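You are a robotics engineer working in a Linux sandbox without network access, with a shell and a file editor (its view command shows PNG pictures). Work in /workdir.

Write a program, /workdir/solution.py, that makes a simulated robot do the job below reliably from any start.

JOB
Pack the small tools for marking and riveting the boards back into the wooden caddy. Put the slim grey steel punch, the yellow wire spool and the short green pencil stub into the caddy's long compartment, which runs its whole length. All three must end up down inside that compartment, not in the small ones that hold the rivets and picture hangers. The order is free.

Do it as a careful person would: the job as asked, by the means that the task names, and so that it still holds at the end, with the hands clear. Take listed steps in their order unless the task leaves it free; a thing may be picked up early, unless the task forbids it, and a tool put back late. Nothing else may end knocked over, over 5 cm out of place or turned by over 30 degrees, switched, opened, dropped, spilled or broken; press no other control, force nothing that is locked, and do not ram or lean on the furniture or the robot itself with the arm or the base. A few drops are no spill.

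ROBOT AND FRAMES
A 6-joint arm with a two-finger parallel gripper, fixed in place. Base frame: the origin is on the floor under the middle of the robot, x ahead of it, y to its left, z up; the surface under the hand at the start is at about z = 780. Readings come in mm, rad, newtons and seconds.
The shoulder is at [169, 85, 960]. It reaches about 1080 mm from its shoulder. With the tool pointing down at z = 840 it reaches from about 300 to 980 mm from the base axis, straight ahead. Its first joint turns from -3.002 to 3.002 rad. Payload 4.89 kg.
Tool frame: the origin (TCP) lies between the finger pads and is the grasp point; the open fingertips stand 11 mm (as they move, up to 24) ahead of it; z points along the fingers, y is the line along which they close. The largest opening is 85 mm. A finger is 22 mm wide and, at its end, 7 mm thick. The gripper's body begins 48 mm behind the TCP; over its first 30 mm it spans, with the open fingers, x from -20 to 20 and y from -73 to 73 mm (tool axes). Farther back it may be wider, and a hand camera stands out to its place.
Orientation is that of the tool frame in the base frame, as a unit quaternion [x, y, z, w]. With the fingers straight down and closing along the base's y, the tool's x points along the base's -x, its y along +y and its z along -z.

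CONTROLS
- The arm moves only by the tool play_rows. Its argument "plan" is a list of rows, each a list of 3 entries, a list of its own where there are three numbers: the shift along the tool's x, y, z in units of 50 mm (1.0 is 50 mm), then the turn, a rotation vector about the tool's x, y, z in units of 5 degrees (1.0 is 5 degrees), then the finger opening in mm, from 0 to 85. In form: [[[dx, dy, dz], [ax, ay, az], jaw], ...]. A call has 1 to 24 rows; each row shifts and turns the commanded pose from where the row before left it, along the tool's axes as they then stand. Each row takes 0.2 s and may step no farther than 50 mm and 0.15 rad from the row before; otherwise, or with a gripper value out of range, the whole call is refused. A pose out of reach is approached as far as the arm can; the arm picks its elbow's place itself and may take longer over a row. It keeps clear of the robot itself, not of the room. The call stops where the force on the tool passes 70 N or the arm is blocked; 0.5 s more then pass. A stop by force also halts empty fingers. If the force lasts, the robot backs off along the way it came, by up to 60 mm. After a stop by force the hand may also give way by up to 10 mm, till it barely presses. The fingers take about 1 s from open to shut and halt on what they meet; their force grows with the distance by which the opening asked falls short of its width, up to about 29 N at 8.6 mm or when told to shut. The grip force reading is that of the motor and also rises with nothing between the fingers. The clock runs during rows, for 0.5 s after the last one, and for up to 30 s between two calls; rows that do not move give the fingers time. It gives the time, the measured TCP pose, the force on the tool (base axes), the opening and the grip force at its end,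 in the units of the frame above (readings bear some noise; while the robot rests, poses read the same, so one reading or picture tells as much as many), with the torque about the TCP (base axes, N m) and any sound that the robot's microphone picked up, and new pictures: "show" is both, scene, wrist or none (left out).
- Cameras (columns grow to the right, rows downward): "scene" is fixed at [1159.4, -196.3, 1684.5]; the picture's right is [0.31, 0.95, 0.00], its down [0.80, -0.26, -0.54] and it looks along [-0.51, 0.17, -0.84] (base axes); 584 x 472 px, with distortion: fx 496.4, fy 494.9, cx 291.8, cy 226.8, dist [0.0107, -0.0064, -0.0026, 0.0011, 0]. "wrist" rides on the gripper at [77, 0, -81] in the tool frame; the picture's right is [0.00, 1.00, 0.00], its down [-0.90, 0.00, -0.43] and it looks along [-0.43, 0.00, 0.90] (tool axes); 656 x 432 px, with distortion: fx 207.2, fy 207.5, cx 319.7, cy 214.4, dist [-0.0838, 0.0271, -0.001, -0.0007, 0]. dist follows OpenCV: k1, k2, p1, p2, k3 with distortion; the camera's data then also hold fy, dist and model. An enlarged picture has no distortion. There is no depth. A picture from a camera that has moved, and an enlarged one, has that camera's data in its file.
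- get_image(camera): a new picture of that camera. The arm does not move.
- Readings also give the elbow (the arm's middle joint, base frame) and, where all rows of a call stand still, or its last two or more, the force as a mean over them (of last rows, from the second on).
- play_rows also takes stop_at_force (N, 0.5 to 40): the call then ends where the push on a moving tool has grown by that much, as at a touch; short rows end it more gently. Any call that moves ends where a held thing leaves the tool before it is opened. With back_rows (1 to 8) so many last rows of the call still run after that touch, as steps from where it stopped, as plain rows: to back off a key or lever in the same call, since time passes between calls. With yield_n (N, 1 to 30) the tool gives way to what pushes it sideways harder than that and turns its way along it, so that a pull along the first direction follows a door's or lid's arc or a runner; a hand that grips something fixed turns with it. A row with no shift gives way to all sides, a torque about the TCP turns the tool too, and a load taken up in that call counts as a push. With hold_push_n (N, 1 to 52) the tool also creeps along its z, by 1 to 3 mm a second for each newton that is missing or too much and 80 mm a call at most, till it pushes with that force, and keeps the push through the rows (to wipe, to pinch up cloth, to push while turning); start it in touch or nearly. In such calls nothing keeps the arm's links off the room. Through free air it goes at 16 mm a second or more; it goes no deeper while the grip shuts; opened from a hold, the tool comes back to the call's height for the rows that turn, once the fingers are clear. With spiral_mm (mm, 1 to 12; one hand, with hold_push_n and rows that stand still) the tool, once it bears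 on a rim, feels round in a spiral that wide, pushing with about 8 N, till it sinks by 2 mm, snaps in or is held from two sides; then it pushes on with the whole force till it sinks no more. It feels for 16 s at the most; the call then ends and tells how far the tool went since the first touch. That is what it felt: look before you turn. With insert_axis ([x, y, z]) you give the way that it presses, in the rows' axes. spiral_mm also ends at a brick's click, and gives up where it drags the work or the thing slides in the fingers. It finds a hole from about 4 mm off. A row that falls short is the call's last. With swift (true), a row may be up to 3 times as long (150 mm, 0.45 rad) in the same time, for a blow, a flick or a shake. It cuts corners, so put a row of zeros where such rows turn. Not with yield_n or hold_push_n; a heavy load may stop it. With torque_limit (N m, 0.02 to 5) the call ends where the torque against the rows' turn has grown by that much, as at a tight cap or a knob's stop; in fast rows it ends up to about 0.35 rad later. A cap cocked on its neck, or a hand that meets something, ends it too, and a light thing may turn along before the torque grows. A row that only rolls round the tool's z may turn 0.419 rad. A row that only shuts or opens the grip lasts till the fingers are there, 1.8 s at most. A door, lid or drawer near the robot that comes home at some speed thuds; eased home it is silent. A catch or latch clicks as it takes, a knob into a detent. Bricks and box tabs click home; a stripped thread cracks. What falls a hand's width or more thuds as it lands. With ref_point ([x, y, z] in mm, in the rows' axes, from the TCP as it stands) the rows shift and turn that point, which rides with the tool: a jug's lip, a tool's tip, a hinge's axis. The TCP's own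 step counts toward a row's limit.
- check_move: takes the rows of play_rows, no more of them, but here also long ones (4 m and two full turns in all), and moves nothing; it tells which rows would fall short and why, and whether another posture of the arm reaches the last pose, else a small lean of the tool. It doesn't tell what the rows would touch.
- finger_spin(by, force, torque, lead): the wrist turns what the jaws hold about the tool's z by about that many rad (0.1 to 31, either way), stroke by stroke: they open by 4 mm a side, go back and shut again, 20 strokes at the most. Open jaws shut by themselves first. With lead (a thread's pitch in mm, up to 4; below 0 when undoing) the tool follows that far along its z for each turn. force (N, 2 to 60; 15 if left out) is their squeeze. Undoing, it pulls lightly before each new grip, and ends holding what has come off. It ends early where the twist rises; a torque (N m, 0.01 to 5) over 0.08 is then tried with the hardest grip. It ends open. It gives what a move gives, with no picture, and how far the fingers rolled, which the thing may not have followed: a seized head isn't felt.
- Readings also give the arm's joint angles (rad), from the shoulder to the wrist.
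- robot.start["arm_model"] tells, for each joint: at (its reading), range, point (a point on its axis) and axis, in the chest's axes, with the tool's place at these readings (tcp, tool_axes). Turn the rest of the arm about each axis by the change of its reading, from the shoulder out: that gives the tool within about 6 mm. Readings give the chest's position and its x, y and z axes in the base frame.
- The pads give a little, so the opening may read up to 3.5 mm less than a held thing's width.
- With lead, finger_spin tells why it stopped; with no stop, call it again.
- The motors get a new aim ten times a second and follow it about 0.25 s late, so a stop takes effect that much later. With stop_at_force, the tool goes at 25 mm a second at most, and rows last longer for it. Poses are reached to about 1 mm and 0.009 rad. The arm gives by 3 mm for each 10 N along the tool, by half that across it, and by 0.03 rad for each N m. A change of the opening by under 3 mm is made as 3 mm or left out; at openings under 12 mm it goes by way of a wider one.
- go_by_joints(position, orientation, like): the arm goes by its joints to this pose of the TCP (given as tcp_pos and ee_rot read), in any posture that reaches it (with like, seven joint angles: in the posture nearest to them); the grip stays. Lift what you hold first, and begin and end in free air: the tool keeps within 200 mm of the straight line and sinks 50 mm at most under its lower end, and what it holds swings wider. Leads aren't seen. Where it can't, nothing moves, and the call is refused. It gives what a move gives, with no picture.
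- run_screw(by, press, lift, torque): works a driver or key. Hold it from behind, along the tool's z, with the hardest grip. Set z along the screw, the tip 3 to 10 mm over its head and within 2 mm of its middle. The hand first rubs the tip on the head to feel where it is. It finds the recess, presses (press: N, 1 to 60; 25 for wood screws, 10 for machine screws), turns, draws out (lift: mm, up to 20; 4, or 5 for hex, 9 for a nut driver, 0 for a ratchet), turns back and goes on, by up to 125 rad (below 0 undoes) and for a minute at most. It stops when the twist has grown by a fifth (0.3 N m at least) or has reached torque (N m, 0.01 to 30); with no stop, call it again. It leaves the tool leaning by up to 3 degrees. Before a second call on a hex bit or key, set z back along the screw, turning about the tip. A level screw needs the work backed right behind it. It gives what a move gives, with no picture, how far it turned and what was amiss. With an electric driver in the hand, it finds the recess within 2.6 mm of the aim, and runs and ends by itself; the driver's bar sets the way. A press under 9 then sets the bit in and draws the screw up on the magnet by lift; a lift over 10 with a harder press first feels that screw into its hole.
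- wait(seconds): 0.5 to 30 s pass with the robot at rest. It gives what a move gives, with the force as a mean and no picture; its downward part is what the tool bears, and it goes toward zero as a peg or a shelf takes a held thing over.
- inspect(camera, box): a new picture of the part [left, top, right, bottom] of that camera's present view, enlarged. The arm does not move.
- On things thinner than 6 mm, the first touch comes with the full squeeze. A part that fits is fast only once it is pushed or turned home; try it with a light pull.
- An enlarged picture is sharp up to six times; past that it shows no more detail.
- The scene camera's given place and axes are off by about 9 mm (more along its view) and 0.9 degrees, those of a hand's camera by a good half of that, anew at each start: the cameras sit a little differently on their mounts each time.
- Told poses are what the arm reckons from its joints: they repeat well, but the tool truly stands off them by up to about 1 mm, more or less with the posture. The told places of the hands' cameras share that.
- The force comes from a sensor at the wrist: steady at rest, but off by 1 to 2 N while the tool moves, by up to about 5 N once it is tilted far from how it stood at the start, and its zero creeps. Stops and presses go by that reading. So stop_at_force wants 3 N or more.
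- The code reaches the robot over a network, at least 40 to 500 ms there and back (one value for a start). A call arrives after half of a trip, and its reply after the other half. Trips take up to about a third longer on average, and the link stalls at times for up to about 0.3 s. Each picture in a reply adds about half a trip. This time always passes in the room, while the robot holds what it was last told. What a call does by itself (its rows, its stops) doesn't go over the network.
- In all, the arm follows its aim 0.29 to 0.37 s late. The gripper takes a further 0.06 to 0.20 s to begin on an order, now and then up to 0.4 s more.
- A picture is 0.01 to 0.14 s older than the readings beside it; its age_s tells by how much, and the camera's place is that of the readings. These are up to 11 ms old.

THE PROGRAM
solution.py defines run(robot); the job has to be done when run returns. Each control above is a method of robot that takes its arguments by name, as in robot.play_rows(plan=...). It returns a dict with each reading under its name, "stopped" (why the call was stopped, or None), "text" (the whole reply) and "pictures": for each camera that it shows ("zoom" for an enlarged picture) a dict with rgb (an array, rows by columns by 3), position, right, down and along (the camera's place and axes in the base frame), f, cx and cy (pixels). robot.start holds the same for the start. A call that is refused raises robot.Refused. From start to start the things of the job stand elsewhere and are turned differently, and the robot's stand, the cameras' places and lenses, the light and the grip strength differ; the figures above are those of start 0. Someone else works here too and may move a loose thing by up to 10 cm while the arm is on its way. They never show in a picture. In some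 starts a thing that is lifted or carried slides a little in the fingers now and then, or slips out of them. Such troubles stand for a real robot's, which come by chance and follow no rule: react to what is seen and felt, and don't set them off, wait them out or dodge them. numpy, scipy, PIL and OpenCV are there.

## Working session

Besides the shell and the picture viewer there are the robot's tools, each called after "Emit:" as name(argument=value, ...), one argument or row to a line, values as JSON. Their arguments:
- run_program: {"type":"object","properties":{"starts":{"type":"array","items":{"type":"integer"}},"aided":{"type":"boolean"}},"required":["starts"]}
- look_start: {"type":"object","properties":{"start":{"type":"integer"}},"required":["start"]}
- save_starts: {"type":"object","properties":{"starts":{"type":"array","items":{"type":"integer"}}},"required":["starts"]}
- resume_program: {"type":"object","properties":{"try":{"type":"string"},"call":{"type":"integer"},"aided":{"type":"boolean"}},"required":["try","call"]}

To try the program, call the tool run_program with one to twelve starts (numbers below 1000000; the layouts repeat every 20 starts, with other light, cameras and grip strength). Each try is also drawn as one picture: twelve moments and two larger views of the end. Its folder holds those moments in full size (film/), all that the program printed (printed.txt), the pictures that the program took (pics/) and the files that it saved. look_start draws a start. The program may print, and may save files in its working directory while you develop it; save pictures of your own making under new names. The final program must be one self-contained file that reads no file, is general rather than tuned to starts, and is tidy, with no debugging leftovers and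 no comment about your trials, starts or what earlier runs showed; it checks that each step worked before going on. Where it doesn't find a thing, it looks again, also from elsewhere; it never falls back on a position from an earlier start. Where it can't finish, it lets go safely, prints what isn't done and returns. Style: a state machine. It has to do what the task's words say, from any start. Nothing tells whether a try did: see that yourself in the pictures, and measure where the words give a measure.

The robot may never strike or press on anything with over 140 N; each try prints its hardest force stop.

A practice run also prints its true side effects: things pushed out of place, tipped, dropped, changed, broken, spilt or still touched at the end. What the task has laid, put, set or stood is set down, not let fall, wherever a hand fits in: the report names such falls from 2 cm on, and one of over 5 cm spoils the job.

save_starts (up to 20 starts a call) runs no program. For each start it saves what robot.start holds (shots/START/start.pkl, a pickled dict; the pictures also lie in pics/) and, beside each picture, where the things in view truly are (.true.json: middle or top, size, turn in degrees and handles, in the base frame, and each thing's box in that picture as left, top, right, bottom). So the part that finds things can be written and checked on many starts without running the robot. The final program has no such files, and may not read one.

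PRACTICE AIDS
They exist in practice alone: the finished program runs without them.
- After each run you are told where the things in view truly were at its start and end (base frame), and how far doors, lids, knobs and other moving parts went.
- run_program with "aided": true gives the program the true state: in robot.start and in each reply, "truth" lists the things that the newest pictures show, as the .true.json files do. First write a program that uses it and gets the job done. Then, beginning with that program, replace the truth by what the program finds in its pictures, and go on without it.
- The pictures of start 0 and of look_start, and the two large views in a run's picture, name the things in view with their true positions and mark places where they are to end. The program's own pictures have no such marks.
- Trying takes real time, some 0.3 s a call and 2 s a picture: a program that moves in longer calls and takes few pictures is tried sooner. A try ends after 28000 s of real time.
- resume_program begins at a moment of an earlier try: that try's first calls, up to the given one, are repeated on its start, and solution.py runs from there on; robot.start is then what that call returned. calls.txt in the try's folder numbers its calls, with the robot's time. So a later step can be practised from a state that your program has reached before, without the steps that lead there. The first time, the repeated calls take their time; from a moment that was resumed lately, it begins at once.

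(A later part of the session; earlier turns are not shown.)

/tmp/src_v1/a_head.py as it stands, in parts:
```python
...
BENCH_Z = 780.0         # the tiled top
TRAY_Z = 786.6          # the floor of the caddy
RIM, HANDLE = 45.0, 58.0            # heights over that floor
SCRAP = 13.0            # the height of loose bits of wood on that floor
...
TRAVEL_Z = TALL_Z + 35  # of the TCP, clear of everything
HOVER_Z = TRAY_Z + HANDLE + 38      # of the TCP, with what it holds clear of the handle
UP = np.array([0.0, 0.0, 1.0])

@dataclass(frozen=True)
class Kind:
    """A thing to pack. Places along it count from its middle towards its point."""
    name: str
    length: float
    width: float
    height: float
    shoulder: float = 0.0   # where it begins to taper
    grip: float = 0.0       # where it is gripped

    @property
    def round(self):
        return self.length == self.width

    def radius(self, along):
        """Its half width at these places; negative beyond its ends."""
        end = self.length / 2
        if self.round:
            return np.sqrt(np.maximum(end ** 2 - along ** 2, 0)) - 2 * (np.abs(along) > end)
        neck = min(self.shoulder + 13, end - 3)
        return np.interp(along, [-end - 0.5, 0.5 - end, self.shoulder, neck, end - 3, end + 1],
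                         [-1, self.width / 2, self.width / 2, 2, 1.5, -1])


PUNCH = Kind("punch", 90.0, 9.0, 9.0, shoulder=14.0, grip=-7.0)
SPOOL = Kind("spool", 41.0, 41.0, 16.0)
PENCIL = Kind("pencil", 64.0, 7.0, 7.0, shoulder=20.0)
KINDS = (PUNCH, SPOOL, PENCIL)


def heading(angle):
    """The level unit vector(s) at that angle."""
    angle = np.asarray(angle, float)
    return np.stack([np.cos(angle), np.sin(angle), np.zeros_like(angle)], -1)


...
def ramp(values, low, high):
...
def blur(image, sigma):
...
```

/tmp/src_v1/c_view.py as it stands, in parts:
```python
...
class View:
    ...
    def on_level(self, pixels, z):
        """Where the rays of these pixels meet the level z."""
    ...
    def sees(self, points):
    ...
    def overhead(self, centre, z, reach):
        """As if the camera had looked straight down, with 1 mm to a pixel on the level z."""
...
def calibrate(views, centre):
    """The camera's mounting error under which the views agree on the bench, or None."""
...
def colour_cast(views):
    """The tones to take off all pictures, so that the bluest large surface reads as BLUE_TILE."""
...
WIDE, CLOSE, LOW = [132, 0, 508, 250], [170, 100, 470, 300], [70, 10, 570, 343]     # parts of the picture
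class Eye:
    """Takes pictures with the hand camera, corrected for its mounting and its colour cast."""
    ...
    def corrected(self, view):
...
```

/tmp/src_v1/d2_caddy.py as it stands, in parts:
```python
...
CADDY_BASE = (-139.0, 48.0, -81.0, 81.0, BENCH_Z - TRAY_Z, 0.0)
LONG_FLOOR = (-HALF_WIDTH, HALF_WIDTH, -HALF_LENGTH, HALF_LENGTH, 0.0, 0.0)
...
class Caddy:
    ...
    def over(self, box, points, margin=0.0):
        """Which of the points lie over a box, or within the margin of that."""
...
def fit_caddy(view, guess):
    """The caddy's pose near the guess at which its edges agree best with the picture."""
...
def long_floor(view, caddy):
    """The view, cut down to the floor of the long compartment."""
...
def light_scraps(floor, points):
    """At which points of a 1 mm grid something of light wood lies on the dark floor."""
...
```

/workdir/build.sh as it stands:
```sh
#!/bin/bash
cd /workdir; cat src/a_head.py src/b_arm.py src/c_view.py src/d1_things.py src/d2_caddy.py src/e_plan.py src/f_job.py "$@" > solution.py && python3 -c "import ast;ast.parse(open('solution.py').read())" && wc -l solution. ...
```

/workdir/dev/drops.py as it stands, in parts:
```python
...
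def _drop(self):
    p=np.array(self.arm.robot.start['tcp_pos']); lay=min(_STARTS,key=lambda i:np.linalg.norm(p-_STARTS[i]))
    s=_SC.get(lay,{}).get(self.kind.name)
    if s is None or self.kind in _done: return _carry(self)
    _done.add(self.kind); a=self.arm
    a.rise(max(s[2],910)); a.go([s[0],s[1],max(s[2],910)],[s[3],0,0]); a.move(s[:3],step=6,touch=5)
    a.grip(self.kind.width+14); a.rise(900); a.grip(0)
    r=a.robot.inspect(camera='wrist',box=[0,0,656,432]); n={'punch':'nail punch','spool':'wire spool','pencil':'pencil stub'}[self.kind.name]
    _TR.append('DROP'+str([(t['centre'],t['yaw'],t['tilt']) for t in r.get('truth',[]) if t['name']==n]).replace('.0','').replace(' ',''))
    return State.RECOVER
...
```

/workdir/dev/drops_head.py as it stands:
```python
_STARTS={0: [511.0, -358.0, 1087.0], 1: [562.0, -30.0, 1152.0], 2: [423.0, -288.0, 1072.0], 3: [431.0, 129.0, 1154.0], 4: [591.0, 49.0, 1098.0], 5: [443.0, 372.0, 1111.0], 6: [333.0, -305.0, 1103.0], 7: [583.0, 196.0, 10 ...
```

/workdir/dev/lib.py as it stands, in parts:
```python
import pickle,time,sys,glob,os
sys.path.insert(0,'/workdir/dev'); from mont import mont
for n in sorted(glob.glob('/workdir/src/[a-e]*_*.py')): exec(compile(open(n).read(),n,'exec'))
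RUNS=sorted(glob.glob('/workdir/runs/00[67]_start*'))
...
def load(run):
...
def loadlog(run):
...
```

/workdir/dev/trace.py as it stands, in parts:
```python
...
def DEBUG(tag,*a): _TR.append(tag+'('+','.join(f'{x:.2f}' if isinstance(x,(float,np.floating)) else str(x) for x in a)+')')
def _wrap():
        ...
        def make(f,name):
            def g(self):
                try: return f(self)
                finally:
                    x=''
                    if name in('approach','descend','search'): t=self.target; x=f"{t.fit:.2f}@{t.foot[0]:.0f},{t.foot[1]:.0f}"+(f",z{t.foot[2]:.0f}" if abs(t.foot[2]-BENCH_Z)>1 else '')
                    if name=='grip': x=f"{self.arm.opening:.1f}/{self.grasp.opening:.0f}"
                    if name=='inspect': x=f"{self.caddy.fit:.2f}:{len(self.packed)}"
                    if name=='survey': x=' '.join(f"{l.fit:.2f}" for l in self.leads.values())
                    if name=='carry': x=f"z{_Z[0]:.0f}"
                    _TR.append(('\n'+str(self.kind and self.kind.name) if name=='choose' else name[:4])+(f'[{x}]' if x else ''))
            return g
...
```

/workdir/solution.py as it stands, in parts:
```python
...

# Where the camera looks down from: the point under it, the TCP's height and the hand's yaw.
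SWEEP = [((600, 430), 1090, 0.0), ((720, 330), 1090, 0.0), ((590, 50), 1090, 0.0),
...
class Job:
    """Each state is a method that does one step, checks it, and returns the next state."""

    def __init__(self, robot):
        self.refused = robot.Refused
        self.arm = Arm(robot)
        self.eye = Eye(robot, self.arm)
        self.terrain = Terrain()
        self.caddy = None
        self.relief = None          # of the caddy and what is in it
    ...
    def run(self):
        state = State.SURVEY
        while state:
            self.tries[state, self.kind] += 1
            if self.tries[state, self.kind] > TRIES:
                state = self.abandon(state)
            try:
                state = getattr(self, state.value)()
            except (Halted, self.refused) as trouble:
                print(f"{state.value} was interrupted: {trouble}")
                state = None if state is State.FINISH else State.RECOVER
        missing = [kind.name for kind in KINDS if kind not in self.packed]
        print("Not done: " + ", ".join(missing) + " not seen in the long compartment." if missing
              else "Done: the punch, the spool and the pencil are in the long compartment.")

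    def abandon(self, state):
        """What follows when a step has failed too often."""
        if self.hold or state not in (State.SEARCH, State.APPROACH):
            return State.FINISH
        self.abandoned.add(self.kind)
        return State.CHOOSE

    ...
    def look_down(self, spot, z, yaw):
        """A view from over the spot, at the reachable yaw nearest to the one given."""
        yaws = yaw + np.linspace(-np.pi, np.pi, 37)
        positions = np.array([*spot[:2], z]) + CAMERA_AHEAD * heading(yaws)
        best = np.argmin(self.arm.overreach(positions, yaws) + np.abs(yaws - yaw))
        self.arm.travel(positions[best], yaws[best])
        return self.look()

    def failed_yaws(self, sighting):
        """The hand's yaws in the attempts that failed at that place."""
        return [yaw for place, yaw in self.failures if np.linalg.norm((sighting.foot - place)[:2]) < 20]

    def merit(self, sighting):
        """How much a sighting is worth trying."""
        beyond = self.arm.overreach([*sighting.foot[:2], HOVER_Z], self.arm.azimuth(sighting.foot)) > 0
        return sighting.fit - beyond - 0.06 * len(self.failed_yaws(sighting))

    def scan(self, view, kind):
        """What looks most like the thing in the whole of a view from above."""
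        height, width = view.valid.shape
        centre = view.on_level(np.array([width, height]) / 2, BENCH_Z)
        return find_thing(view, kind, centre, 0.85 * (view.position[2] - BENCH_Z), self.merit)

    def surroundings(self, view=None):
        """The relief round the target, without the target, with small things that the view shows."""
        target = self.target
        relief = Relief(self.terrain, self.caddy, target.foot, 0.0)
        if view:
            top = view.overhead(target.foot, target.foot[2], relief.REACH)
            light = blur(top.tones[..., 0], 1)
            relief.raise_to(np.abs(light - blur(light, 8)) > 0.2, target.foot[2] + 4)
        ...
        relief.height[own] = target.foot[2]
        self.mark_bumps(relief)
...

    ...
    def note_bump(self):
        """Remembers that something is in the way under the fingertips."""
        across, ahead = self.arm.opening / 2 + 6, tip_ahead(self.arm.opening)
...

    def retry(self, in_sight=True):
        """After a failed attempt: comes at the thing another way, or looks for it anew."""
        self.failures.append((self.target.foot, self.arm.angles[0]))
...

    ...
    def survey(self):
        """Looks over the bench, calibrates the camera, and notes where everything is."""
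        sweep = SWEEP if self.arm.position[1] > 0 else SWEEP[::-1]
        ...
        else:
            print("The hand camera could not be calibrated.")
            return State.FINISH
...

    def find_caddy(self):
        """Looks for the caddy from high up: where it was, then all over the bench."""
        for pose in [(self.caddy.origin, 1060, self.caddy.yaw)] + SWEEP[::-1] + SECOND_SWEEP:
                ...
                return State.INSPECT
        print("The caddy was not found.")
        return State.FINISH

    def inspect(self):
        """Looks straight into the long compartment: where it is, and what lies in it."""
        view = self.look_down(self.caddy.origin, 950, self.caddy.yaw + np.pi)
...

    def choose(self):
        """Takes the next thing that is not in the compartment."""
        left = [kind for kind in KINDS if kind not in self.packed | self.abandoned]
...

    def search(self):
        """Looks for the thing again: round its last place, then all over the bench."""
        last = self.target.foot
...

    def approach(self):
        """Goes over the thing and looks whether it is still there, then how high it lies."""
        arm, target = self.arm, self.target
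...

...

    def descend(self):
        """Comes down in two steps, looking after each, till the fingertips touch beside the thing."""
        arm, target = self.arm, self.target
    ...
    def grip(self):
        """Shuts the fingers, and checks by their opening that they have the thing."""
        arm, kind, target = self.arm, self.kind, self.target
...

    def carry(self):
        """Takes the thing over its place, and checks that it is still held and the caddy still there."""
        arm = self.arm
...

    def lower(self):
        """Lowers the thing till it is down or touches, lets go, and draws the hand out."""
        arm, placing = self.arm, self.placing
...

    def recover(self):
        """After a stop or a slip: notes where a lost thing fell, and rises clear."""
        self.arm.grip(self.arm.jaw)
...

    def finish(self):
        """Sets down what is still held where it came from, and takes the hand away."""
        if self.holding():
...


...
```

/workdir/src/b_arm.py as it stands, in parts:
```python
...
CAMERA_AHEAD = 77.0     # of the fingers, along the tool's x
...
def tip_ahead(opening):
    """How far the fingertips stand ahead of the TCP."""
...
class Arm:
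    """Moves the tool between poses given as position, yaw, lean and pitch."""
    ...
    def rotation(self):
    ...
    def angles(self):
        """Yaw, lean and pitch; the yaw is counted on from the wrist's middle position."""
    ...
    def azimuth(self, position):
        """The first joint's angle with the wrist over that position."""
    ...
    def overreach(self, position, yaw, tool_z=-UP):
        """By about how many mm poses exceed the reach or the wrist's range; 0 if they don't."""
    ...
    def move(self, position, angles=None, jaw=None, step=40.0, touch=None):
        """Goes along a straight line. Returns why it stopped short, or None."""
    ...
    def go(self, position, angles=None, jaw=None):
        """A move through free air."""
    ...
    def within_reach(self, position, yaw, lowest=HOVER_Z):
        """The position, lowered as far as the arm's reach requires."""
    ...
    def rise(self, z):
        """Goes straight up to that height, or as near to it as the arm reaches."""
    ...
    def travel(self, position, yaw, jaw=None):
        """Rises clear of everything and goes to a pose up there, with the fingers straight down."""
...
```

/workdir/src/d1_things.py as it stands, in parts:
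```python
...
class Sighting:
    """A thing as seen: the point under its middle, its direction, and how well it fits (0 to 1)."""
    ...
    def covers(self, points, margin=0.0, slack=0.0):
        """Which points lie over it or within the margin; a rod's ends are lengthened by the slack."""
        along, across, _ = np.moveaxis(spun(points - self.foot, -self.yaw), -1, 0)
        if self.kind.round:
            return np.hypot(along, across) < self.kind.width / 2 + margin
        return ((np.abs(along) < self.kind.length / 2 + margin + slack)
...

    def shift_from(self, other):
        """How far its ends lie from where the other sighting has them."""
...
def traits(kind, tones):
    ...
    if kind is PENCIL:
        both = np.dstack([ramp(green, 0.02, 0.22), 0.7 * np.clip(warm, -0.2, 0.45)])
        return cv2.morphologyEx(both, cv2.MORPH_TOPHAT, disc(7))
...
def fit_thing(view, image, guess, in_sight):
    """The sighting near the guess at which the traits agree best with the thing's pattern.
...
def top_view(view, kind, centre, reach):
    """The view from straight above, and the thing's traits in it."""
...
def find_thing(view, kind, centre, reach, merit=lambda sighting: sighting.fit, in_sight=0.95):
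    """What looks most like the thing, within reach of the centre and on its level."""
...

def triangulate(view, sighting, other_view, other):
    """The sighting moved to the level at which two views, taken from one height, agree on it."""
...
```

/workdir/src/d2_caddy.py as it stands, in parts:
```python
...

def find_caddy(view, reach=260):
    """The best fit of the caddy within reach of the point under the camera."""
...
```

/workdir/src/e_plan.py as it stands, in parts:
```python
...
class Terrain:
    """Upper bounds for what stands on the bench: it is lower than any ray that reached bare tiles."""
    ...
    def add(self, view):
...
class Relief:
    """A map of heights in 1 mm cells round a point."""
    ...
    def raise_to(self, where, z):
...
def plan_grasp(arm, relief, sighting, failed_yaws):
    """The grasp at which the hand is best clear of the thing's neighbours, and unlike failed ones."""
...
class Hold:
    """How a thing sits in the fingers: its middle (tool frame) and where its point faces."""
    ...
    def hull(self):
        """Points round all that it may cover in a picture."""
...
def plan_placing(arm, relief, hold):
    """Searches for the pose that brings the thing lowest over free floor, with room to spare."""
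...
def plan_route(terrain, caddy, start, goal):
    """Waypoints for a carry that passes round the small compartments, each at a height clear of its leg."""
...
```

View /tmp/m.png

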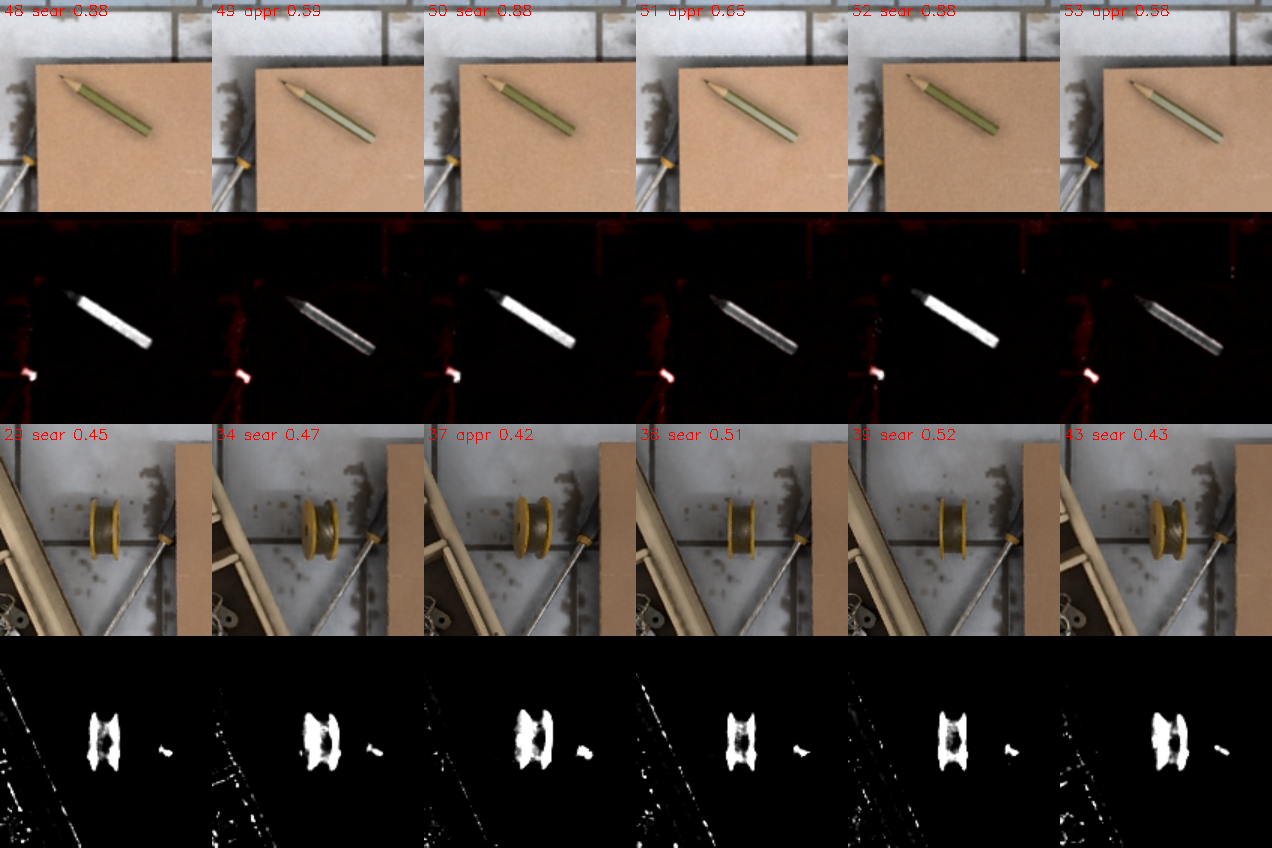

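```bash
cd /workdir && cp -r src /tmp/src_v2 && python3 - <<'E'
import sys; sys.path.insert(0,'dev'); from ed import *
p='src/a_head.py'
between(p,'@dataclass(frozen=True)\nclass Kind','def heading','''@dataclass(frozen=True)
class Form:
    """A thing as it lies. Places along it count from its middle towards its point."""
    name: str
    length: float
    width: float
    height: float
    shoulder: float = np.inf    # where it begins to taper
    grip: float = 0.0           # where it is gripped

    @property
    def round(self):
        return self.length == self.width

    def radius(self, along):
        """Its half width at these places; negative beyond its ends."""
        end = self.length / 2
        if self.round:
            return np.sqrt(np.maximum(end ** 2 - along ** 2, 0)) - 2 * (np.abs(along) > end)
        taper = ramp(along - self.shoulder, 0, np.clip(end - 3 - self.shoulder, 1, 13))
        return np.minimum(self.width / 2 * (1 - taper) + 1.8 * taper, 5 * (end - np.abs(along)))


PUNCH = Form("punch", 90.0, 9.0, 9.0, shoulder=14.0, grip=-7.0)
SPOOL = Form("spool", 41.0, 41.0, 16.0)
SPOOL_ON_RIM = Form("spool", 41.0, 16.0, 41.0)
PENCIL = Form("pencil", 64.0, 7.0, 7.0, shoulder=20.0)
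THINGS = {"punch": [PUNCH], "spool": [SPOOL, SPOOL_ON_RIM], "pencil": [PENCIL]}


''')
import re
for p in ('src/d1_things.py','src/e_plan.py'):
    s=open(p).read(); s=re.sub(r'\bkind\b','form',s); s=re.sub(r'\bKind\b','Form',s); open(p,'w').write(s)
p='src/d1_things.py'
sub(p,'''    if form is SPOOL:
        return np.dstack([ramp(warm''','''    if form.name == "spool":
        return np.dstack([ramp(warm''')
sub(p,'ramp(green, 0.02, 0.22)','ramp(green, 0.02, 0.15)')
sub(p,'''    elif form is PENCIL:
''','''    elif form is SPOOL_ON_RIM:
        expected = body * (0.6 + 0.4 * ramp(np.abs(across), 3, 5)), 0 * body
    elif form is PENCIL:
''')
sub(p,'def triangulate','''def find_any_form(view, thing, centre, reach, merit=lambda sighting: sighting.fit, in_sight=0.95):
    return max((find_thing(view, form, centre, reach, merit, in_sight) for form in THINGS[thing]), key=merit)


def triangulate''')
p='src/e_plan.py'
sub(p,'''            radius = np.interp(along, [form.shoulder, form.length / 2], [form.width / 2, 1])
''','''            radius = np.maximum(form.radius(np.clip(along, 2 - form.length / 2, form.length / 2 - 2)), 1)
''')
E
cat > src/f_job.py <<'E'
# --------------------------------------------------------------------------- the job

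# Where the camera looks down from: the point under it, the TCP's height and the hand's yaw.
SWEEP = [((600, 430), 1090, 0.0), ((720, 330), 1090, 0.0), ((590, 50), 1090, 0.0),
         ((760, -170), 1090, 0.0), ((790, -330), 1090, 1.6), ((600, -340), 1090, 0.0)]
SECOND_SWEEP = [((x, y), 1010, 1.4) for x, ys in ((470, (-400, -200, 0, 200, 400, 600)),
                                                  (760, (500, 300, 100, -100, -300))) for y in ys]
CALIBRATION = [((-50, 0), 975, -1.4), ((-40, -20), 925, 0.0), ((-20, -40), 965, 1.4), ((20, -20), 925, 2.4)]
CALIBRATION_CENTRES = [(620, 0), (620, 300), (620, -120)]

SURE, FAIR, LIKELY, FAINT = 0.74, 0.65, 0.55, 0.3   # fits of a thing
CADDY_SURE, CADDY_LIKELY, CADDY_FAINT = 0.45, 0.3, 0.15
TRIES = 12      # of each step, for each thing


class State(Enum):
    SURVEY = "survey"
    FIND_CADDY = "find_caddy"
    INSPECT = "inspect"
    CHOOSE = "choose"
    SEARCH = "search"
    APPROACH = "approach"
    DESCEND = "descend"
    GRIP = "grip"
    CARRY = "carry"
    LOWER = "lower"
    RECOVER = "recover"
    FINISH = "finish"


class Job:
    """Each state is a method that does one step, checks it, and returns the next state."""

    def __init__(self, robot):
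        self.refused = robot.Refused
        self.arm = Arm(robot)
        self.eye = Eye(robot, self.arm)
        self.terrain = Terrain()
        self.caddy = None
        self.relief = None          # of the caddy and what is in it
        self.leads = {}             # where each thing was last seen
        self.packed = set()         # the things seen in the long compartment
        self.expected = set()       # those that should be there
        self.abandoned = set()
        self.tries = Counter()
        self.thing = None           # the one at hand
        self.failures = []          # where it could not be seen or taken, and the hand's yaw there
        self.bumps = []             # points at which the hand met something early
        self.grasp = self.hold = self.placing = self.picked_at = None

    def run(self):
        state = State.SURVEY
        while state:
            self.tries[state, self.thing] += 1
            if self.tries[state, self.thing] > TRIES:
                state = self.abandon(state)
            try:
                state = getattr(self, state.value)()
            except (Halted, self.refused) as trouble:
                print(f"The step '{state.value}' was interrupted: {trouble}")
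                state = None if state is State.FINISH else State.RECOVER
        missing = [thing for thing in THINGS if thing not in self.packed]
        print(f"Not done: {', '.join(missing)} not seen in the long compartment." if missing
              else "Done: the punch, the spool and the pencil are in the long compartment.")

    def abandon(self, state):
        """What follows when a step has failed too often."""
        if self.hold or state not in (State.SEARCH, State.APPROACH):
            return State.FINISH
        self.abandoned.add(self.thing)
        return State.CHOOSE

    # ---- helpers

    @property
    def target(self):
        return self.leads[self.thing]

    def holding(self):
        return self.hold is not None and self.arm.opening > 0.35 * self.hold.form.width

    def part_with_thing(self):
        """Notes that the thing has left the hand, here."""
        self.leads[self.thing] = Sighting(self.hold.form, np.r_[self.arm.position[:2], BENCH_Z], 0.0)
        self.hold = None

    def look(self, box=WIDE):
        return self.eye.look(box, self.hold.hull() if self.hold else None)

    def look_down(self, spot, z, yaw):
        """A view from over the spot, at the reachable yaw nearest to the one given."""
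        yaws = yaw + np.linspace(-np.pi, np.pi, 37)
        positions = np.array([*spot[:2], z]) + CAMERA_AHEAD * heading(yaws)
        best = np.argmin(self.arm.overreach(positions, yaws) + np.abs(yaws - yaw))
        self.arm.travel(positions[best], yaws[best])
        return self.look()

    def failed_yaws(self, sighting):
        """The hand's yaws in the attempts that failed at that place."""
        return [yaw for place, yaw in self.failures if np.linalg.norm((sighting.foot - place)[:2]) < 20]

    def merit(self, sighting):
        """How much a sighting is worth trying."""
        beyond = self.arm.overreach([*sighting.foot[:2], HOVER_Z], self.arm.azimuth(sighting.foot)) > 0
        return sighting.fit - beyond - 0.06 * len(self.failed_yaws(sighting))

    def scan(self, view, thing):
        """What looks most like the thing in the whole of a view from above."""
        height, width = view.valid.shape
        centre = view.on_level(np.array([width, height]) / 2, BENCH_Z)
        return find_any_form(view, thing, centre, 0.85 * (view.position[2] - BENCH_Z), self.merit)

    def surroundings(self, view=None):
        """The relief round the target, without the target, with small things that the view shows."""
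        target = self.target
        relief = Relief(self.terrain, self.caddy, target.foot, 0.0)
        if view:
            top = view.overhead(target.foot, target.foot[2], relief.REACH)
            light = blur(top.tones[..., 0], 1)
            relief.raise_to(np.abs(light - blur(light, 8)) > 0.2, target.foot[2] + 4)
        own = target.covers(relief.cells, margin=6) & ~self.caddy.over(CADDY_BASE, relief.cells)
        relief.height[own] = target.foot[2]
        self.mark_bumps(relief)
        return relief

    def mark_bumps(self, relief):
        for point in self.bumps:
            relief.raise_to(np.linalg.norm((relief.cells - point)[..., :2], axis=-1) < 5, point[2] + 4)

    def note_bump(self):
        """Remembers that something is in the way under the fingertips."""
        across, ahead = self.arm.opening / 2 + 6, tip_ahead(self.arm.opening)
        tips = self.arm.rotation.apply([[0, across, ahead], [0, -across, ahead]])
        self.bumps += list(self.arm.position + tips)

    def retry(self, in_sight=True):
        """After a failed attempt: comes at the thing another way, or looks for it anew."""
        self.failures.append((self.target.foot, self.arm.angles[0]))
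        return State.APPROACH if in_sight and self.target.fit > SURE else State.SEARCH

    # ---- states

    def survey(self):
        """Looks over the bench, calibrates the camera, and notes where everything is."""
        sweep = SWEEP if self.arm.position[1] > 0 else SWEEP[::-1]
        views = [self.look_down(*pose) for pose in sweep]
        for centre in CALIBRATION_CENTRES:
            close = [self.look_down(np.add(centre, offset), z, yaw) for offset, z, yaw in CALIBRATION]
            mount = calibrate(views + close, centre)
            if mount is not None:
                break
        else:
            print("The hand camera could not be calibrated.")
            return State.FINISH
        self.eye.mount, self.eye.cast = mount, colour_cast(views + close)
        views = [self.eye.corrected(view) for view in views]
        for view in views:
            self.terrain.add(view)
        for thing in THINGS:
            self.leads[thing] = max((self.scan(view, thing) for view in views), key=self.merit)
        self.caddy = max(map(find_caddy, views), key=lambda caddy: caddy.fit)
        return State.INSPECT if self.caddy.fit > CADDY_LIKELY else State.FIND_CADDY

    def find_caddy(self):
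        """Looks for the caddy from high up: where it was, then all over the bench."""
        for pose in [(self.caddy.origin, 1060, self.caddy.yaw)] + SWEEP[::-1] + SECOND_SWEEP:
            caddy = find_caddy(self.look_down(*pose))
            if caddy.fit > CADDY_SURE:
                self.caddy = caddy
                return State.INSPECT
        print("The caddy was not found.")
        return State.FINISH

    def inspect(self):
        """Looks straight into the long compartment: where it is, and what lies in it."""
        view = self.look_down(self.caddy.origin, 950, self.caddy.yaw + np.pi)
        caddy = find_caddy(view, 160)
        if caddy.fit < CADDY_LIKELY:
            return State.FIND_CADDY
        moved, self.caddy = caddy.shift_from(self.caddy) > 10, caddy
        if moved:
            return State.INSPECT
        if caddy.fit < CADDY_SURE:
            return State.FIND_CADDY
        self.terrain.add(view)
        floor = long_floor(view, caddy)
        self.relief = relief = Relief(self.terrain, caddy, caddy.origin, caddy.yaw)
        relief.raise_to(light_scraps(floor, relief.cells + (TRAY_Z + SCRAP) * UP), TRAY_Z + SCRAP)
        self.packed = set()
        for thing in THINGS:
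            seen = find_any_form(floor, thing, caddy.origin, 65, in_sight=0.7)
            DEBUG(thing[:2], seen.fit)
            if seen.fit > (FAINT if thing in self.expected else SURE):
                self.packed.add(thing)
                relief.raise_to(seen.covers(relief.cells, slack=6), TRAY_Z + seen.form.height)
        self.expected = set(self.packed)
        return State.CARRY if self.hold else State.CHOOSE

    def choose(self):
        """Takes the next thing that is not in the compartment."""
        left = [thing for thing in THINGS if thing not in self.packed | self.abandoned]
        if not left:
            return State.FINISH
        if left[0] != self.thing:
            self.thing, self.failures, self.bumps = left[0], [], []
        return State.APPROACH if self.target.fit > SURE else State.SEARCH

    def search(self):
        """Looks for the thing again: round its last place, then all over the bench."""
        best = replace(self.target, fit=0.0)
        nearby = [(best.foot, 1020, self.arm.azimuth(best.foot) + turn) for turn in (0.0, 2.2)]
        first = min(self.tries[State.SEARCH, self.thing] // 4, 2)
        for poses in [nearby, SWEEP, SECOND_SWEEP][first:]:
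            for pose in poses:
                best = max(best, self.scan(self.look_down(*pose), self.thing), key=self.merit)
                if best.fit > SURE:
                    break
            if best.fit > (SURE if poses is nearby else LIKELY):
                self.leads[self.thing] = best
                if not self.caddy.over(LONG_FLOOR, best.foot):
                    return State.APPROACH
                self.expected.add(self.thing)
                return State.INSPECT
        print(f"The {self.thing} was not found.")
        self.abandoned.add(self.thing)
        return State.INSPECT

    def approach(self):
        """Goes over the thing and looks whether it is still there, then how high it lies."""
        arm, target = self.arm, self.target
        grasp = plan_grasp(arm, self.surroundings(), target, self.failed_yaws(target))
        position, yaw = grasp.pose(target)
        arm.travel([*position[:2], TRAVEL_Z], yaw, grasp.opening)
        view = self.look()
        self.terrain.add(view)
        seen = find_any_form(view, self.thing, target.foot, 130, self.merit)
        if seen.fit < (FAIR if seen.shift_from(target) < 35 else SURE):
            return self.retry(in_sight=False)
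        self.leads[self.thing] = seen
        if seen.shift_from(target) > 20 or seen.form is not target.form:
            return State.APPROACH

        aside = 90 * heading(yaw + np.pi / 2)
        arm.travel(arm.position - np.sign(aside @ heading(arm.azimuth(position))) * aside, yaw)
        side_view = self.look()
        self.terrain.add(side_view)
        again = find_thing(side_view, seen.form, seen.foot, 25)
        if again.fit > LIKELY and again.shift_from(seen) < 25:
            self.leads[self.thing] = triangulate(view, seen, side_view, again)
        self.grasp = plan_grasp(arm, self.surroundings(view), self.target, self.failed_yaws(seen))
        return State.DESCEND

    def descend(self):
        """Comes down in two steps, looking after each, till the fingertips touch beside the thing."""
        arm, target, form = self.arm, self.target, self.target.form
        position, yaw = self.grasp.pose(target)
        arm.travel([*position[:2], TRAVEL_Z], yaw, self.grasp.opening)
        if arm.move(position + 50 * UP, [yaw, 0, 0], step=5, touch=6):
            self.note_bump()
            return self.retry()
        seen = find_thing(self.look(CLOSE), form, target.foot, 40, in_sight=0.7)
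        if seen.fit < LIKELY:
            return self.retry()
        self.leads[self.thing] = seen
        if seen.shift_from(target) > 8:
            return State.APPROACH
        if np.cos(seen.yaw - target.yaw) < 0:
            self.grasp.turn += np.pi

        position, yaw = self.grasp.pose(seen)
        arm.go([*position[:2], arm.position[2]], [yaw, 0, 0])
        if not arm.move(position + min(form.height + 6, 25) * UP, [yaw, 0, 0], step=4, touch=4):
            arm.move([*position[:2], BENCH_Z + tip_ahead(arm.opening) - 5], [yaw, 0, 0], step=2, touch=4)
        early = arm.position[2] - position[2]
        if early > (3 if len(self.bumps) < 4 else form.height / 2 + 4):
            self.note_bump()
            return self.retry()
        between = fit_thing(*top_view(self.look(LOW), form, seen.foot, 20), seen, in_sight=0.3)
        DEBUG("low", between.fit, between.shift_from(seen), early)
        return State.GRIP if between.fit > FAINT and between.shift_from(seen) < 8 else self.retry()

    def grip(self):
        """Shuts the fingers, and checks by their opening that they have the thing."""
        arm, target, form = self.arm, self.target, self.target.form
        arm.grip(0)
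        if not -3.6 < arm.opening - form.width < 1.5:
            arm.grip(self.grasp.opening)
            return self.retry()
        along, _, ahead = arm.rotation.inv().apply(target.foot + form.height / 2 * UP - arm.position)
        self.hold = Hold(form, np.array([along, 0, ahead]), -int(np.sign(np.cos(self.grasp.turn))))
        self.picked_at, self.bumps = (arm.position, arm.angles[0]), []
        return State.CARRY

    def carry(self):
        """Takes the thing over its place, and checks that it is still held and the caddy still there."""
        arm = self.arm
        self.mark_bumps(self.relief)
        self.placing = placing = plan_placing(arm, self.relief, self.hold)
        for waypoint in plan_route(self.terrain, self.caddy, arm.position, placing.position):
            arm.rise(waypoint[2])
            arm.go(arm.within_reach(waypoint, placing.angles[0]), placing.angles)
            if not self.holding():
                return State.RECOVER
        if arm.move([*placing.position[:2], HOVER_Z], placing.angles, step=5, touch=6) or not self.holding():
            return State.RECOVER
        caddy = fit_caddy(self.look(LOW), self.caddy)
        DEBUG("hover", caddy.fit, caddy.shift_from(self.caddy), placing.fall)
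        return State.LOWER if caddy.fit > CADDY_LIKELY and caddy.shift_from(self.caddy) < 6 else State.INSPECT

    def lower(self):
        """Lowers the thing till it is down or touches, lets go, and draws the hand out."""
        arm, placing, tries = self.arm, self.placing, self.tries[State.LOWER, self.thing]
        arm.move(placing.position, placing.angles, step=3, touch=4)
        fall = placing.fall + arm.position[2] - placing.position[2]
        caddy = fit_caddy(self.look(LOW), self.caddy)
        DEBUG("down", caddy.fit, caddy.shift_from(self.caddy), fall)
        shifted = tries < 3 and (caddy.fit < CADDY_FAINT or caddy.shift_from(self.caddy) > 8)
        blocked = fall > (19 if tries < 4 else RIM - 12)
        if not self.holding() or not (shifted or blocked):
            arm.grip(self.hold.release if self.holding() else arm.jaw)
            self.part_with_thing()
            self.expected.add(self.thing)
        elif not shifted:
            self.note_bump()
        arm.rise(HOVER_Z)
        return State.INSPECT

    def recover(self):
        """After a stop or a slip: notes where a lost thing fell, and rises clear."""
        self.arm.grip(self.arm.jaw)
        if self.hold and not self.holding():
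            self.part_with_thing()
        self.arm.rise(TRAVEL_Z)
        return State.SURVEY if self.caddy is None else State.INSPECT

    def finish(self):
        """Sets down what is still held where it came from, and takes the hand away."""
        if self.holding():
            position, yaw = self.picked_at
            self.arm.travel([*position[:2], TRAVEL_Z], yaw)
            self.arm.move(position, step=3, touch=4)
            self.arm.grip(self.hold.release)
        self.hold = None
        self.arm.rise(TRAVEL_Z + 60)


def run(robot):
    Job(robot).run()
E
python3 - <<'E'
import sys; sys.path.insert(0,'/workdir/dev'); from ed import *
sub('/workdir/dev/trace.py',"str(self.kind and self.kind.name)","str(self.thing)")
s=open('/workdir/dev/drops.py').read().replace('self.kind.name','self.thing').replace('self.kind.width','self.hold.form.width').replace('self.kind','self.thing'); open('/workdir/dev/drops.py','w').write(s)
E
cat > dev/fev.py <<'E'
import sys; sys.path.insert(0,'/workdir/dev')
from lib import *
np.set_printoptions(precision=2,suppress=True,linewidth=200)
B=loadlog('016_start1');D=loadlog('016_start4')
print('pencil',[round(find_thing(B[i]['v'],PENCIL,np.array([761,4,780.]),40).fit,2) for i in (48,49,51,53,56,59,61)])
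for i in (29,34,37,38,39,43,45,46,53,59):
    s=find_any_form(D[i]['v'],'spool',np.array([791,-86,780.]),60); print(i,s.form.width,round(s.fit,2),s.foot,round(s.yaw,2))
T={k:[] for k in('pencil','spool')}; F={k:[] for k in('pencil','spool','rim')}
for r in RUNS[::2]:
    L,_=load(r)
    for i,l in enumerate(L):
        v=l['v']
        if l['tag'].startswith(('held','hover')) or v.position[2]<960 or i%2: continue
        h,w=v.valid.shape; c=v.on_level(np.array([w,h])/2,BENCH_Z)
        for k,form,n in(('pencil',PENCIL,'pencil stub'),('spool',SPOOL,'wire spool'),('rim',SPOOL_ON_RIM,'wire spool')):
            t=l['T'].get(n); p=None if t is None else np.array(t['centre'])-[0,0,form.height/2]
            far=lambda s: s.fit if p is None or k=='rim' or np.linalg.norm((s.foot-p)[:2])>35 else -1
            s=find_thing(v,form,c,0.85*(v.position[2]-BENCH_Z),far); F[k].append((round(far(s),2),r[-3:],i,s.foot[:2].round().tolist()))
            if p is not None and k!='rim' and v.sees((p+np.array([[-35,0,0],[35,0,0],[0,35,0],[0,-35,0]]))[None]).all(): T[k].append(find_thing(v,form,p,15).fit)
for k in T: print(k,'true',np.sort(T[k])[:8],len(T[k]))
for k in F: print(k,'false',[(float(a),*b) for a,*b in sorted(F[k])[::-1][:6]])
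E
OMP_NUM_THREADS=1 python3 dev/fev.py
```

```text
pencil [np.float64(0.86), np.float64(0.78), np.float64(0.79), np.float64(0.79), np.float64(0.63), np.float64(0.82), np.float64(0.79)]
29 16.0 0.68 [791.37 -86.55 780.  ] -3.14
34 16.0 0.61 [791.42 -82.52 780.  ] -3.13
37 16.0 0.56 [789.85 -81.68 780.  ] 3.09
38 16.0 0.76 [791.42 -86.35 780.  ] -0.0
39 16.0 0.76 [790.57 -86.49 780.  ] -3.14
43 16.0 0.61 [791.44 -82.52 780.  ] -3.13
45 16.0 0.58 [789.81 -82.17 780.  ] 3.09
46 16.0 0.75 [791.41 -86.35 780.  ] -3.14
53 16.0 0.55 [789.09 -89.59 780.  ] 2.86
59 16.0 0.55 [789.97 -81.55 780.  ] -0.06
pencil true [0.83 0.85 0.87 0.9  0.96 0.97 0.98 0.98] 23
spool true [0.92 0.93 0.94 0.94 0.94 0.94 0.94 0.97] 26
pencil false [(0.52, '107', 2, [812.0, -103.0]), (0.52, '105', 0, [515.0, 96.0]), (0.5, '107', 22, [602.0, 151.0]), (0.49, '101', 4, [684.0, 115.0]), (0.41, '101', 0, [680.0, 120.0]), (0.4, '101', 6, [685.0, 117.0])]
spool false [(0.33, '107', 26, [811.0, -218.0]), (0.33, '103', 26, [850.0, -230.0]), (0.3, '101', 32, [802.0, -284.0]), (0.26, '101', 28, [584.0, -155.0]), (0.26, '101', 22, [586.0, -150.0]), (0.23, '103', 22, [634.0, -100.0])]
rim false [(0.77, '103', 2, [621.0, 4.0]), (0.73, '107', 0, [532.0, 34.0]), (0.71, '100', 0, [555.0, 38.0]), (0.62, '109', 2, [623.0, -48.0]), (0.61, '103', 0, [605.0, 17.0]), (0.59, '109', 14, [619.0, -49.0])]
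```

```bash
cd /workdir && cat > dev/fev2.py <<'E'
import sys; sys.path.insert(0,'/workdir/dev')
import lib
from lib import *
D=loadlog('016_start4')
src=open('/workdir/src/d1_things.py').read()
for H in ('(form.height / 2,)','(10,31)','(5,36)','(1,41)'):
  for a in (0.6,1.0):
    s=src.replace('if form.round else (form.height / 2,)',f'if form.round else {H}').replace('0.6 + 0.4 * ramp',f'{a} + {1-a} * ramp'); exec(s,vars(lib))
    R=[lib.find_thing(D[i]['v'],SPOOL_ON_RIM,np.array([791,-86,780.]),40) for i in (29,34,37,38,39,43,45,46,53,59)]
    print(H,a,[round(float(r.fit),2) for r in R],[int(round(r.foot[1]+86)) for r in R])
E
python3 dev/fev2.py
```

```text
(form.height / 2,) 0.6 [0.68, 0.61, 0.56, 0.76, 0.76, 0.61, 0.58, 0.75, 0.55, 0.55] [-1, 3, 4, 0, 0, 3, 4, 0, -4, 4]
(form.height / 2,) 1.0 [0.56, 0.58, 0.59, 0.67, 0.67, 0.57, 0.59, 0.67, 0.6, 0.59] [-1, -1, -1, 0, -1, 0, -1, 0, -4, -1]
(10,31) 0.6 [0.67, 0.62, 0.64, 0.76, 0.76, 0.62, 0.64, 0.76, 0.48, 0.63] [0, 1, 1, 0, 0, 2, 2, 0, 0, 1]
(10,31) 1.0 [0.56, 0.62, 0.61, 0.66, 0.67, 0.61, 0.58, 0.67, 0.61, 0.59] [0, 0, 0, 0, 0, 1, 1, 0, 0, 1]
(5,36) 0.6 [0.66, 0.64, 0.65, 0.76, 0.76, 0.63, 0.64, 0.75, 0.68, 0.67] [0, 1, 1, 0, 0, 1, 1, 0, 1, 1]
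(5,36) 1.0 [0.56, 0.62, 0.56, 0.66, 0.66, 0.56, 0.54, 0.66, 0.61, 0.56] [0, 1, 1, 0, 0, 1, 1, 0, 2, 1]
(1,41) 0.6 [0.65, 0.64, 0.59, 0.76, 0.76, 0.62, 0.57, 0.75, 0.64, 0.59] [0, 0, 1, 1, 0, 0, 1, 1, 1, 1]
(1,41) 1.0 [0.5, 0.62, 0.52, 0.66, 0.66, 0.57, 0.51, 0.66, 0.62, 0.52] [0, 1, 1, 0, 0, 1, 1, 1, 1, 1]
```

```bash
cd /workdir && cat > dev/fev2.py <<'E'
import sys; sys.path.insert(0,'/workdir/dev')
import lib
from lib import *
D=loadlog('016_start4')
src=open('/workdir/src/d1_things.py').read()
for w in (1,2,3):
  for a in (0.4,0.6):
    s=src.replace('if form.round else (form.height / 2,)',f'if form.round else (5,36)').replace('body * (0.6 + 0.4 * ramp(np.abs(across), 3, 5))',f'ramp(radius + {w} - np.abs(across), -1, 1) * ({a} + {1-a} * ramp(np.abs(across), 3, 6))'); exec(s,vars(lib))
    R=[lib.find_thing(D[i]['v'],SPOOL_ON_RIM,np.array([791,-86,780.]),40) for i in (29,34,37,38,39,43,45,46,53,59)]
    print(w,a,[round(float(r.fit),2) for r in R],[int(round(r.foot[1]+86)) for r in R])
E
python3 dev/fev2.py
```

```text
1 0.4 [0.75, 0.55, 0.57, 0.82, 0.83, 0.54, 0.54, 0.81, 0.62, 0.58] [0, 1, 2, 0, 0, 2, 1, 0, 1, 1]
1 0.6 [0.72, 0.59, 0.59, 0.8, 0.8, 0.58, 0.57, 0.79, 0.64, 0.6] [0, 1, 1, 0, 0, 2, 1, 0, 1, 1]
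2 0.4 [0.69, 0.48, 0.51, 0.75, 0.75, 0.48, 0.48, 0.74, 0.56, 0.52] [0, 3, 1, 0, 0, 3, 2, 0, 2, 1]
2 0.6 [0.67, 0.54, 0.53, 0.74, 0.74, 0.52, 0.5, 0.74, 0.58, 0.54] [0, 1, 2, 0, 0, 3, 1, 0, 1, 1]
3 0.4 [0.62, 0.47, 0.46, 0.67, 0.66, 0.47, 0.45, 0.66, 0.5, 0.45] [-1, 1, 2, 0, 0, 1, 3, 0, 1, 2]
3 0.6 [0.6, 0.49, 0.46, 0.66, 0.66, 0.46, 0.43, 0.66, 0.52, 0.46] [-1, 2, 2, 0, 1, 1, 3, 0, 1, 2]
```

```bash
cd /workdir && python3 - <<'E'
import sys; sys.path.insert(0,'dev'); from ed import *
p='src/d1_things.py'
sub(p,'heights = (1.0, form.height) if form.round else (form.height / 2,)','heights = {SPOOL: (1, 16), SPOOL_ON_RIM: (5, 36)}.get(form, [form.height / 2])    # where it must show')
sub(p,'body * (0.6 + 0.4 * ramp(np.abs(across), 3, 5)), 0 * body','ramp(radius - np.abs(across), -1.6, 0.4) * ramp(np.abs(across) + 3, 0, 9), 0 * body')
p='src/f_job.py'
sub(p,'''        if seen.fit < (FAIR if seen.shift_from(target) < 35 else SURE):
            return self.retry(in_sight=False)
        self.leads[self.thing] = seen
        if seen.shift_from(target) > 20 or seen.form is not target.form:
''','''        shift, toppled = seen.shift_from(target), seen.form is not target.form
        if seen.fit < (LIKELY if toppled else FAIR if shift < 35 else SURE):
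            return self.retry(in_sight=False)
        self.leads[self.thing] = seen
        if shift > 20 or toppled:
''')
s=open('dev/drops.py').read()
i=s.index('_SC={'); j=s.index('_carry=')
s=s[:i]+'''_SC={
4:dict(spool=(790,-60,883,0.5)),
5:dict(spool=(620,-60,815,0.5,1.45)),
6:dict(spool=(650,250,815,-0.5,1.45),pencil=(690,60,940,0.4)),
7:dict(punch=(690,60,940,0.2),spool=(690,-140,940,1.0),pencil=(700,-170,940,1.0)),
8:dict(punch=(690,-150,940,1.2),spool=(660,-60,940,0.0),pencil=(740,-230,900,0.0)),
}
'''+s[j:]
s=s.replace("[s[3],0,0]); a.move(s[:3],step=6,touch=5)","[s[3],0,0])\n    if len(s)>4: a.go([s[0],s[1],910],[s[3],0,-1.1]); s=(*s[:2],840)\n    a.move(s[:3],step=6,touch=5)")
s=s.replace("a.rise(900); a.grip(0)","a.rise(900); a.go(a.position,[a.angles[0],0,0]); a.grip(0)")
open('dev/drops.py','w').write(s)
E
python3 - <<'E'
import sys; sys.path.insert(0,'/workdir/dev')
from lib import *
D=loadlog('016_start4')
print([round(float(find_thing(D[i]['v'],SPOOL_ON_RIM,np.array([791,-86,780.]),40).fit),2) for i in (29,34,37,38,39,43,45,46,53,59)])
E
./build.sh dev/trace.py dev/drops_head.py dev/drops.py
```

```text
[0.72, 0.62, 0.64, 0.8, 0.81, 0.62, 0.61, 0.79, 0.68, 0.65]
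1268 solution.py
```

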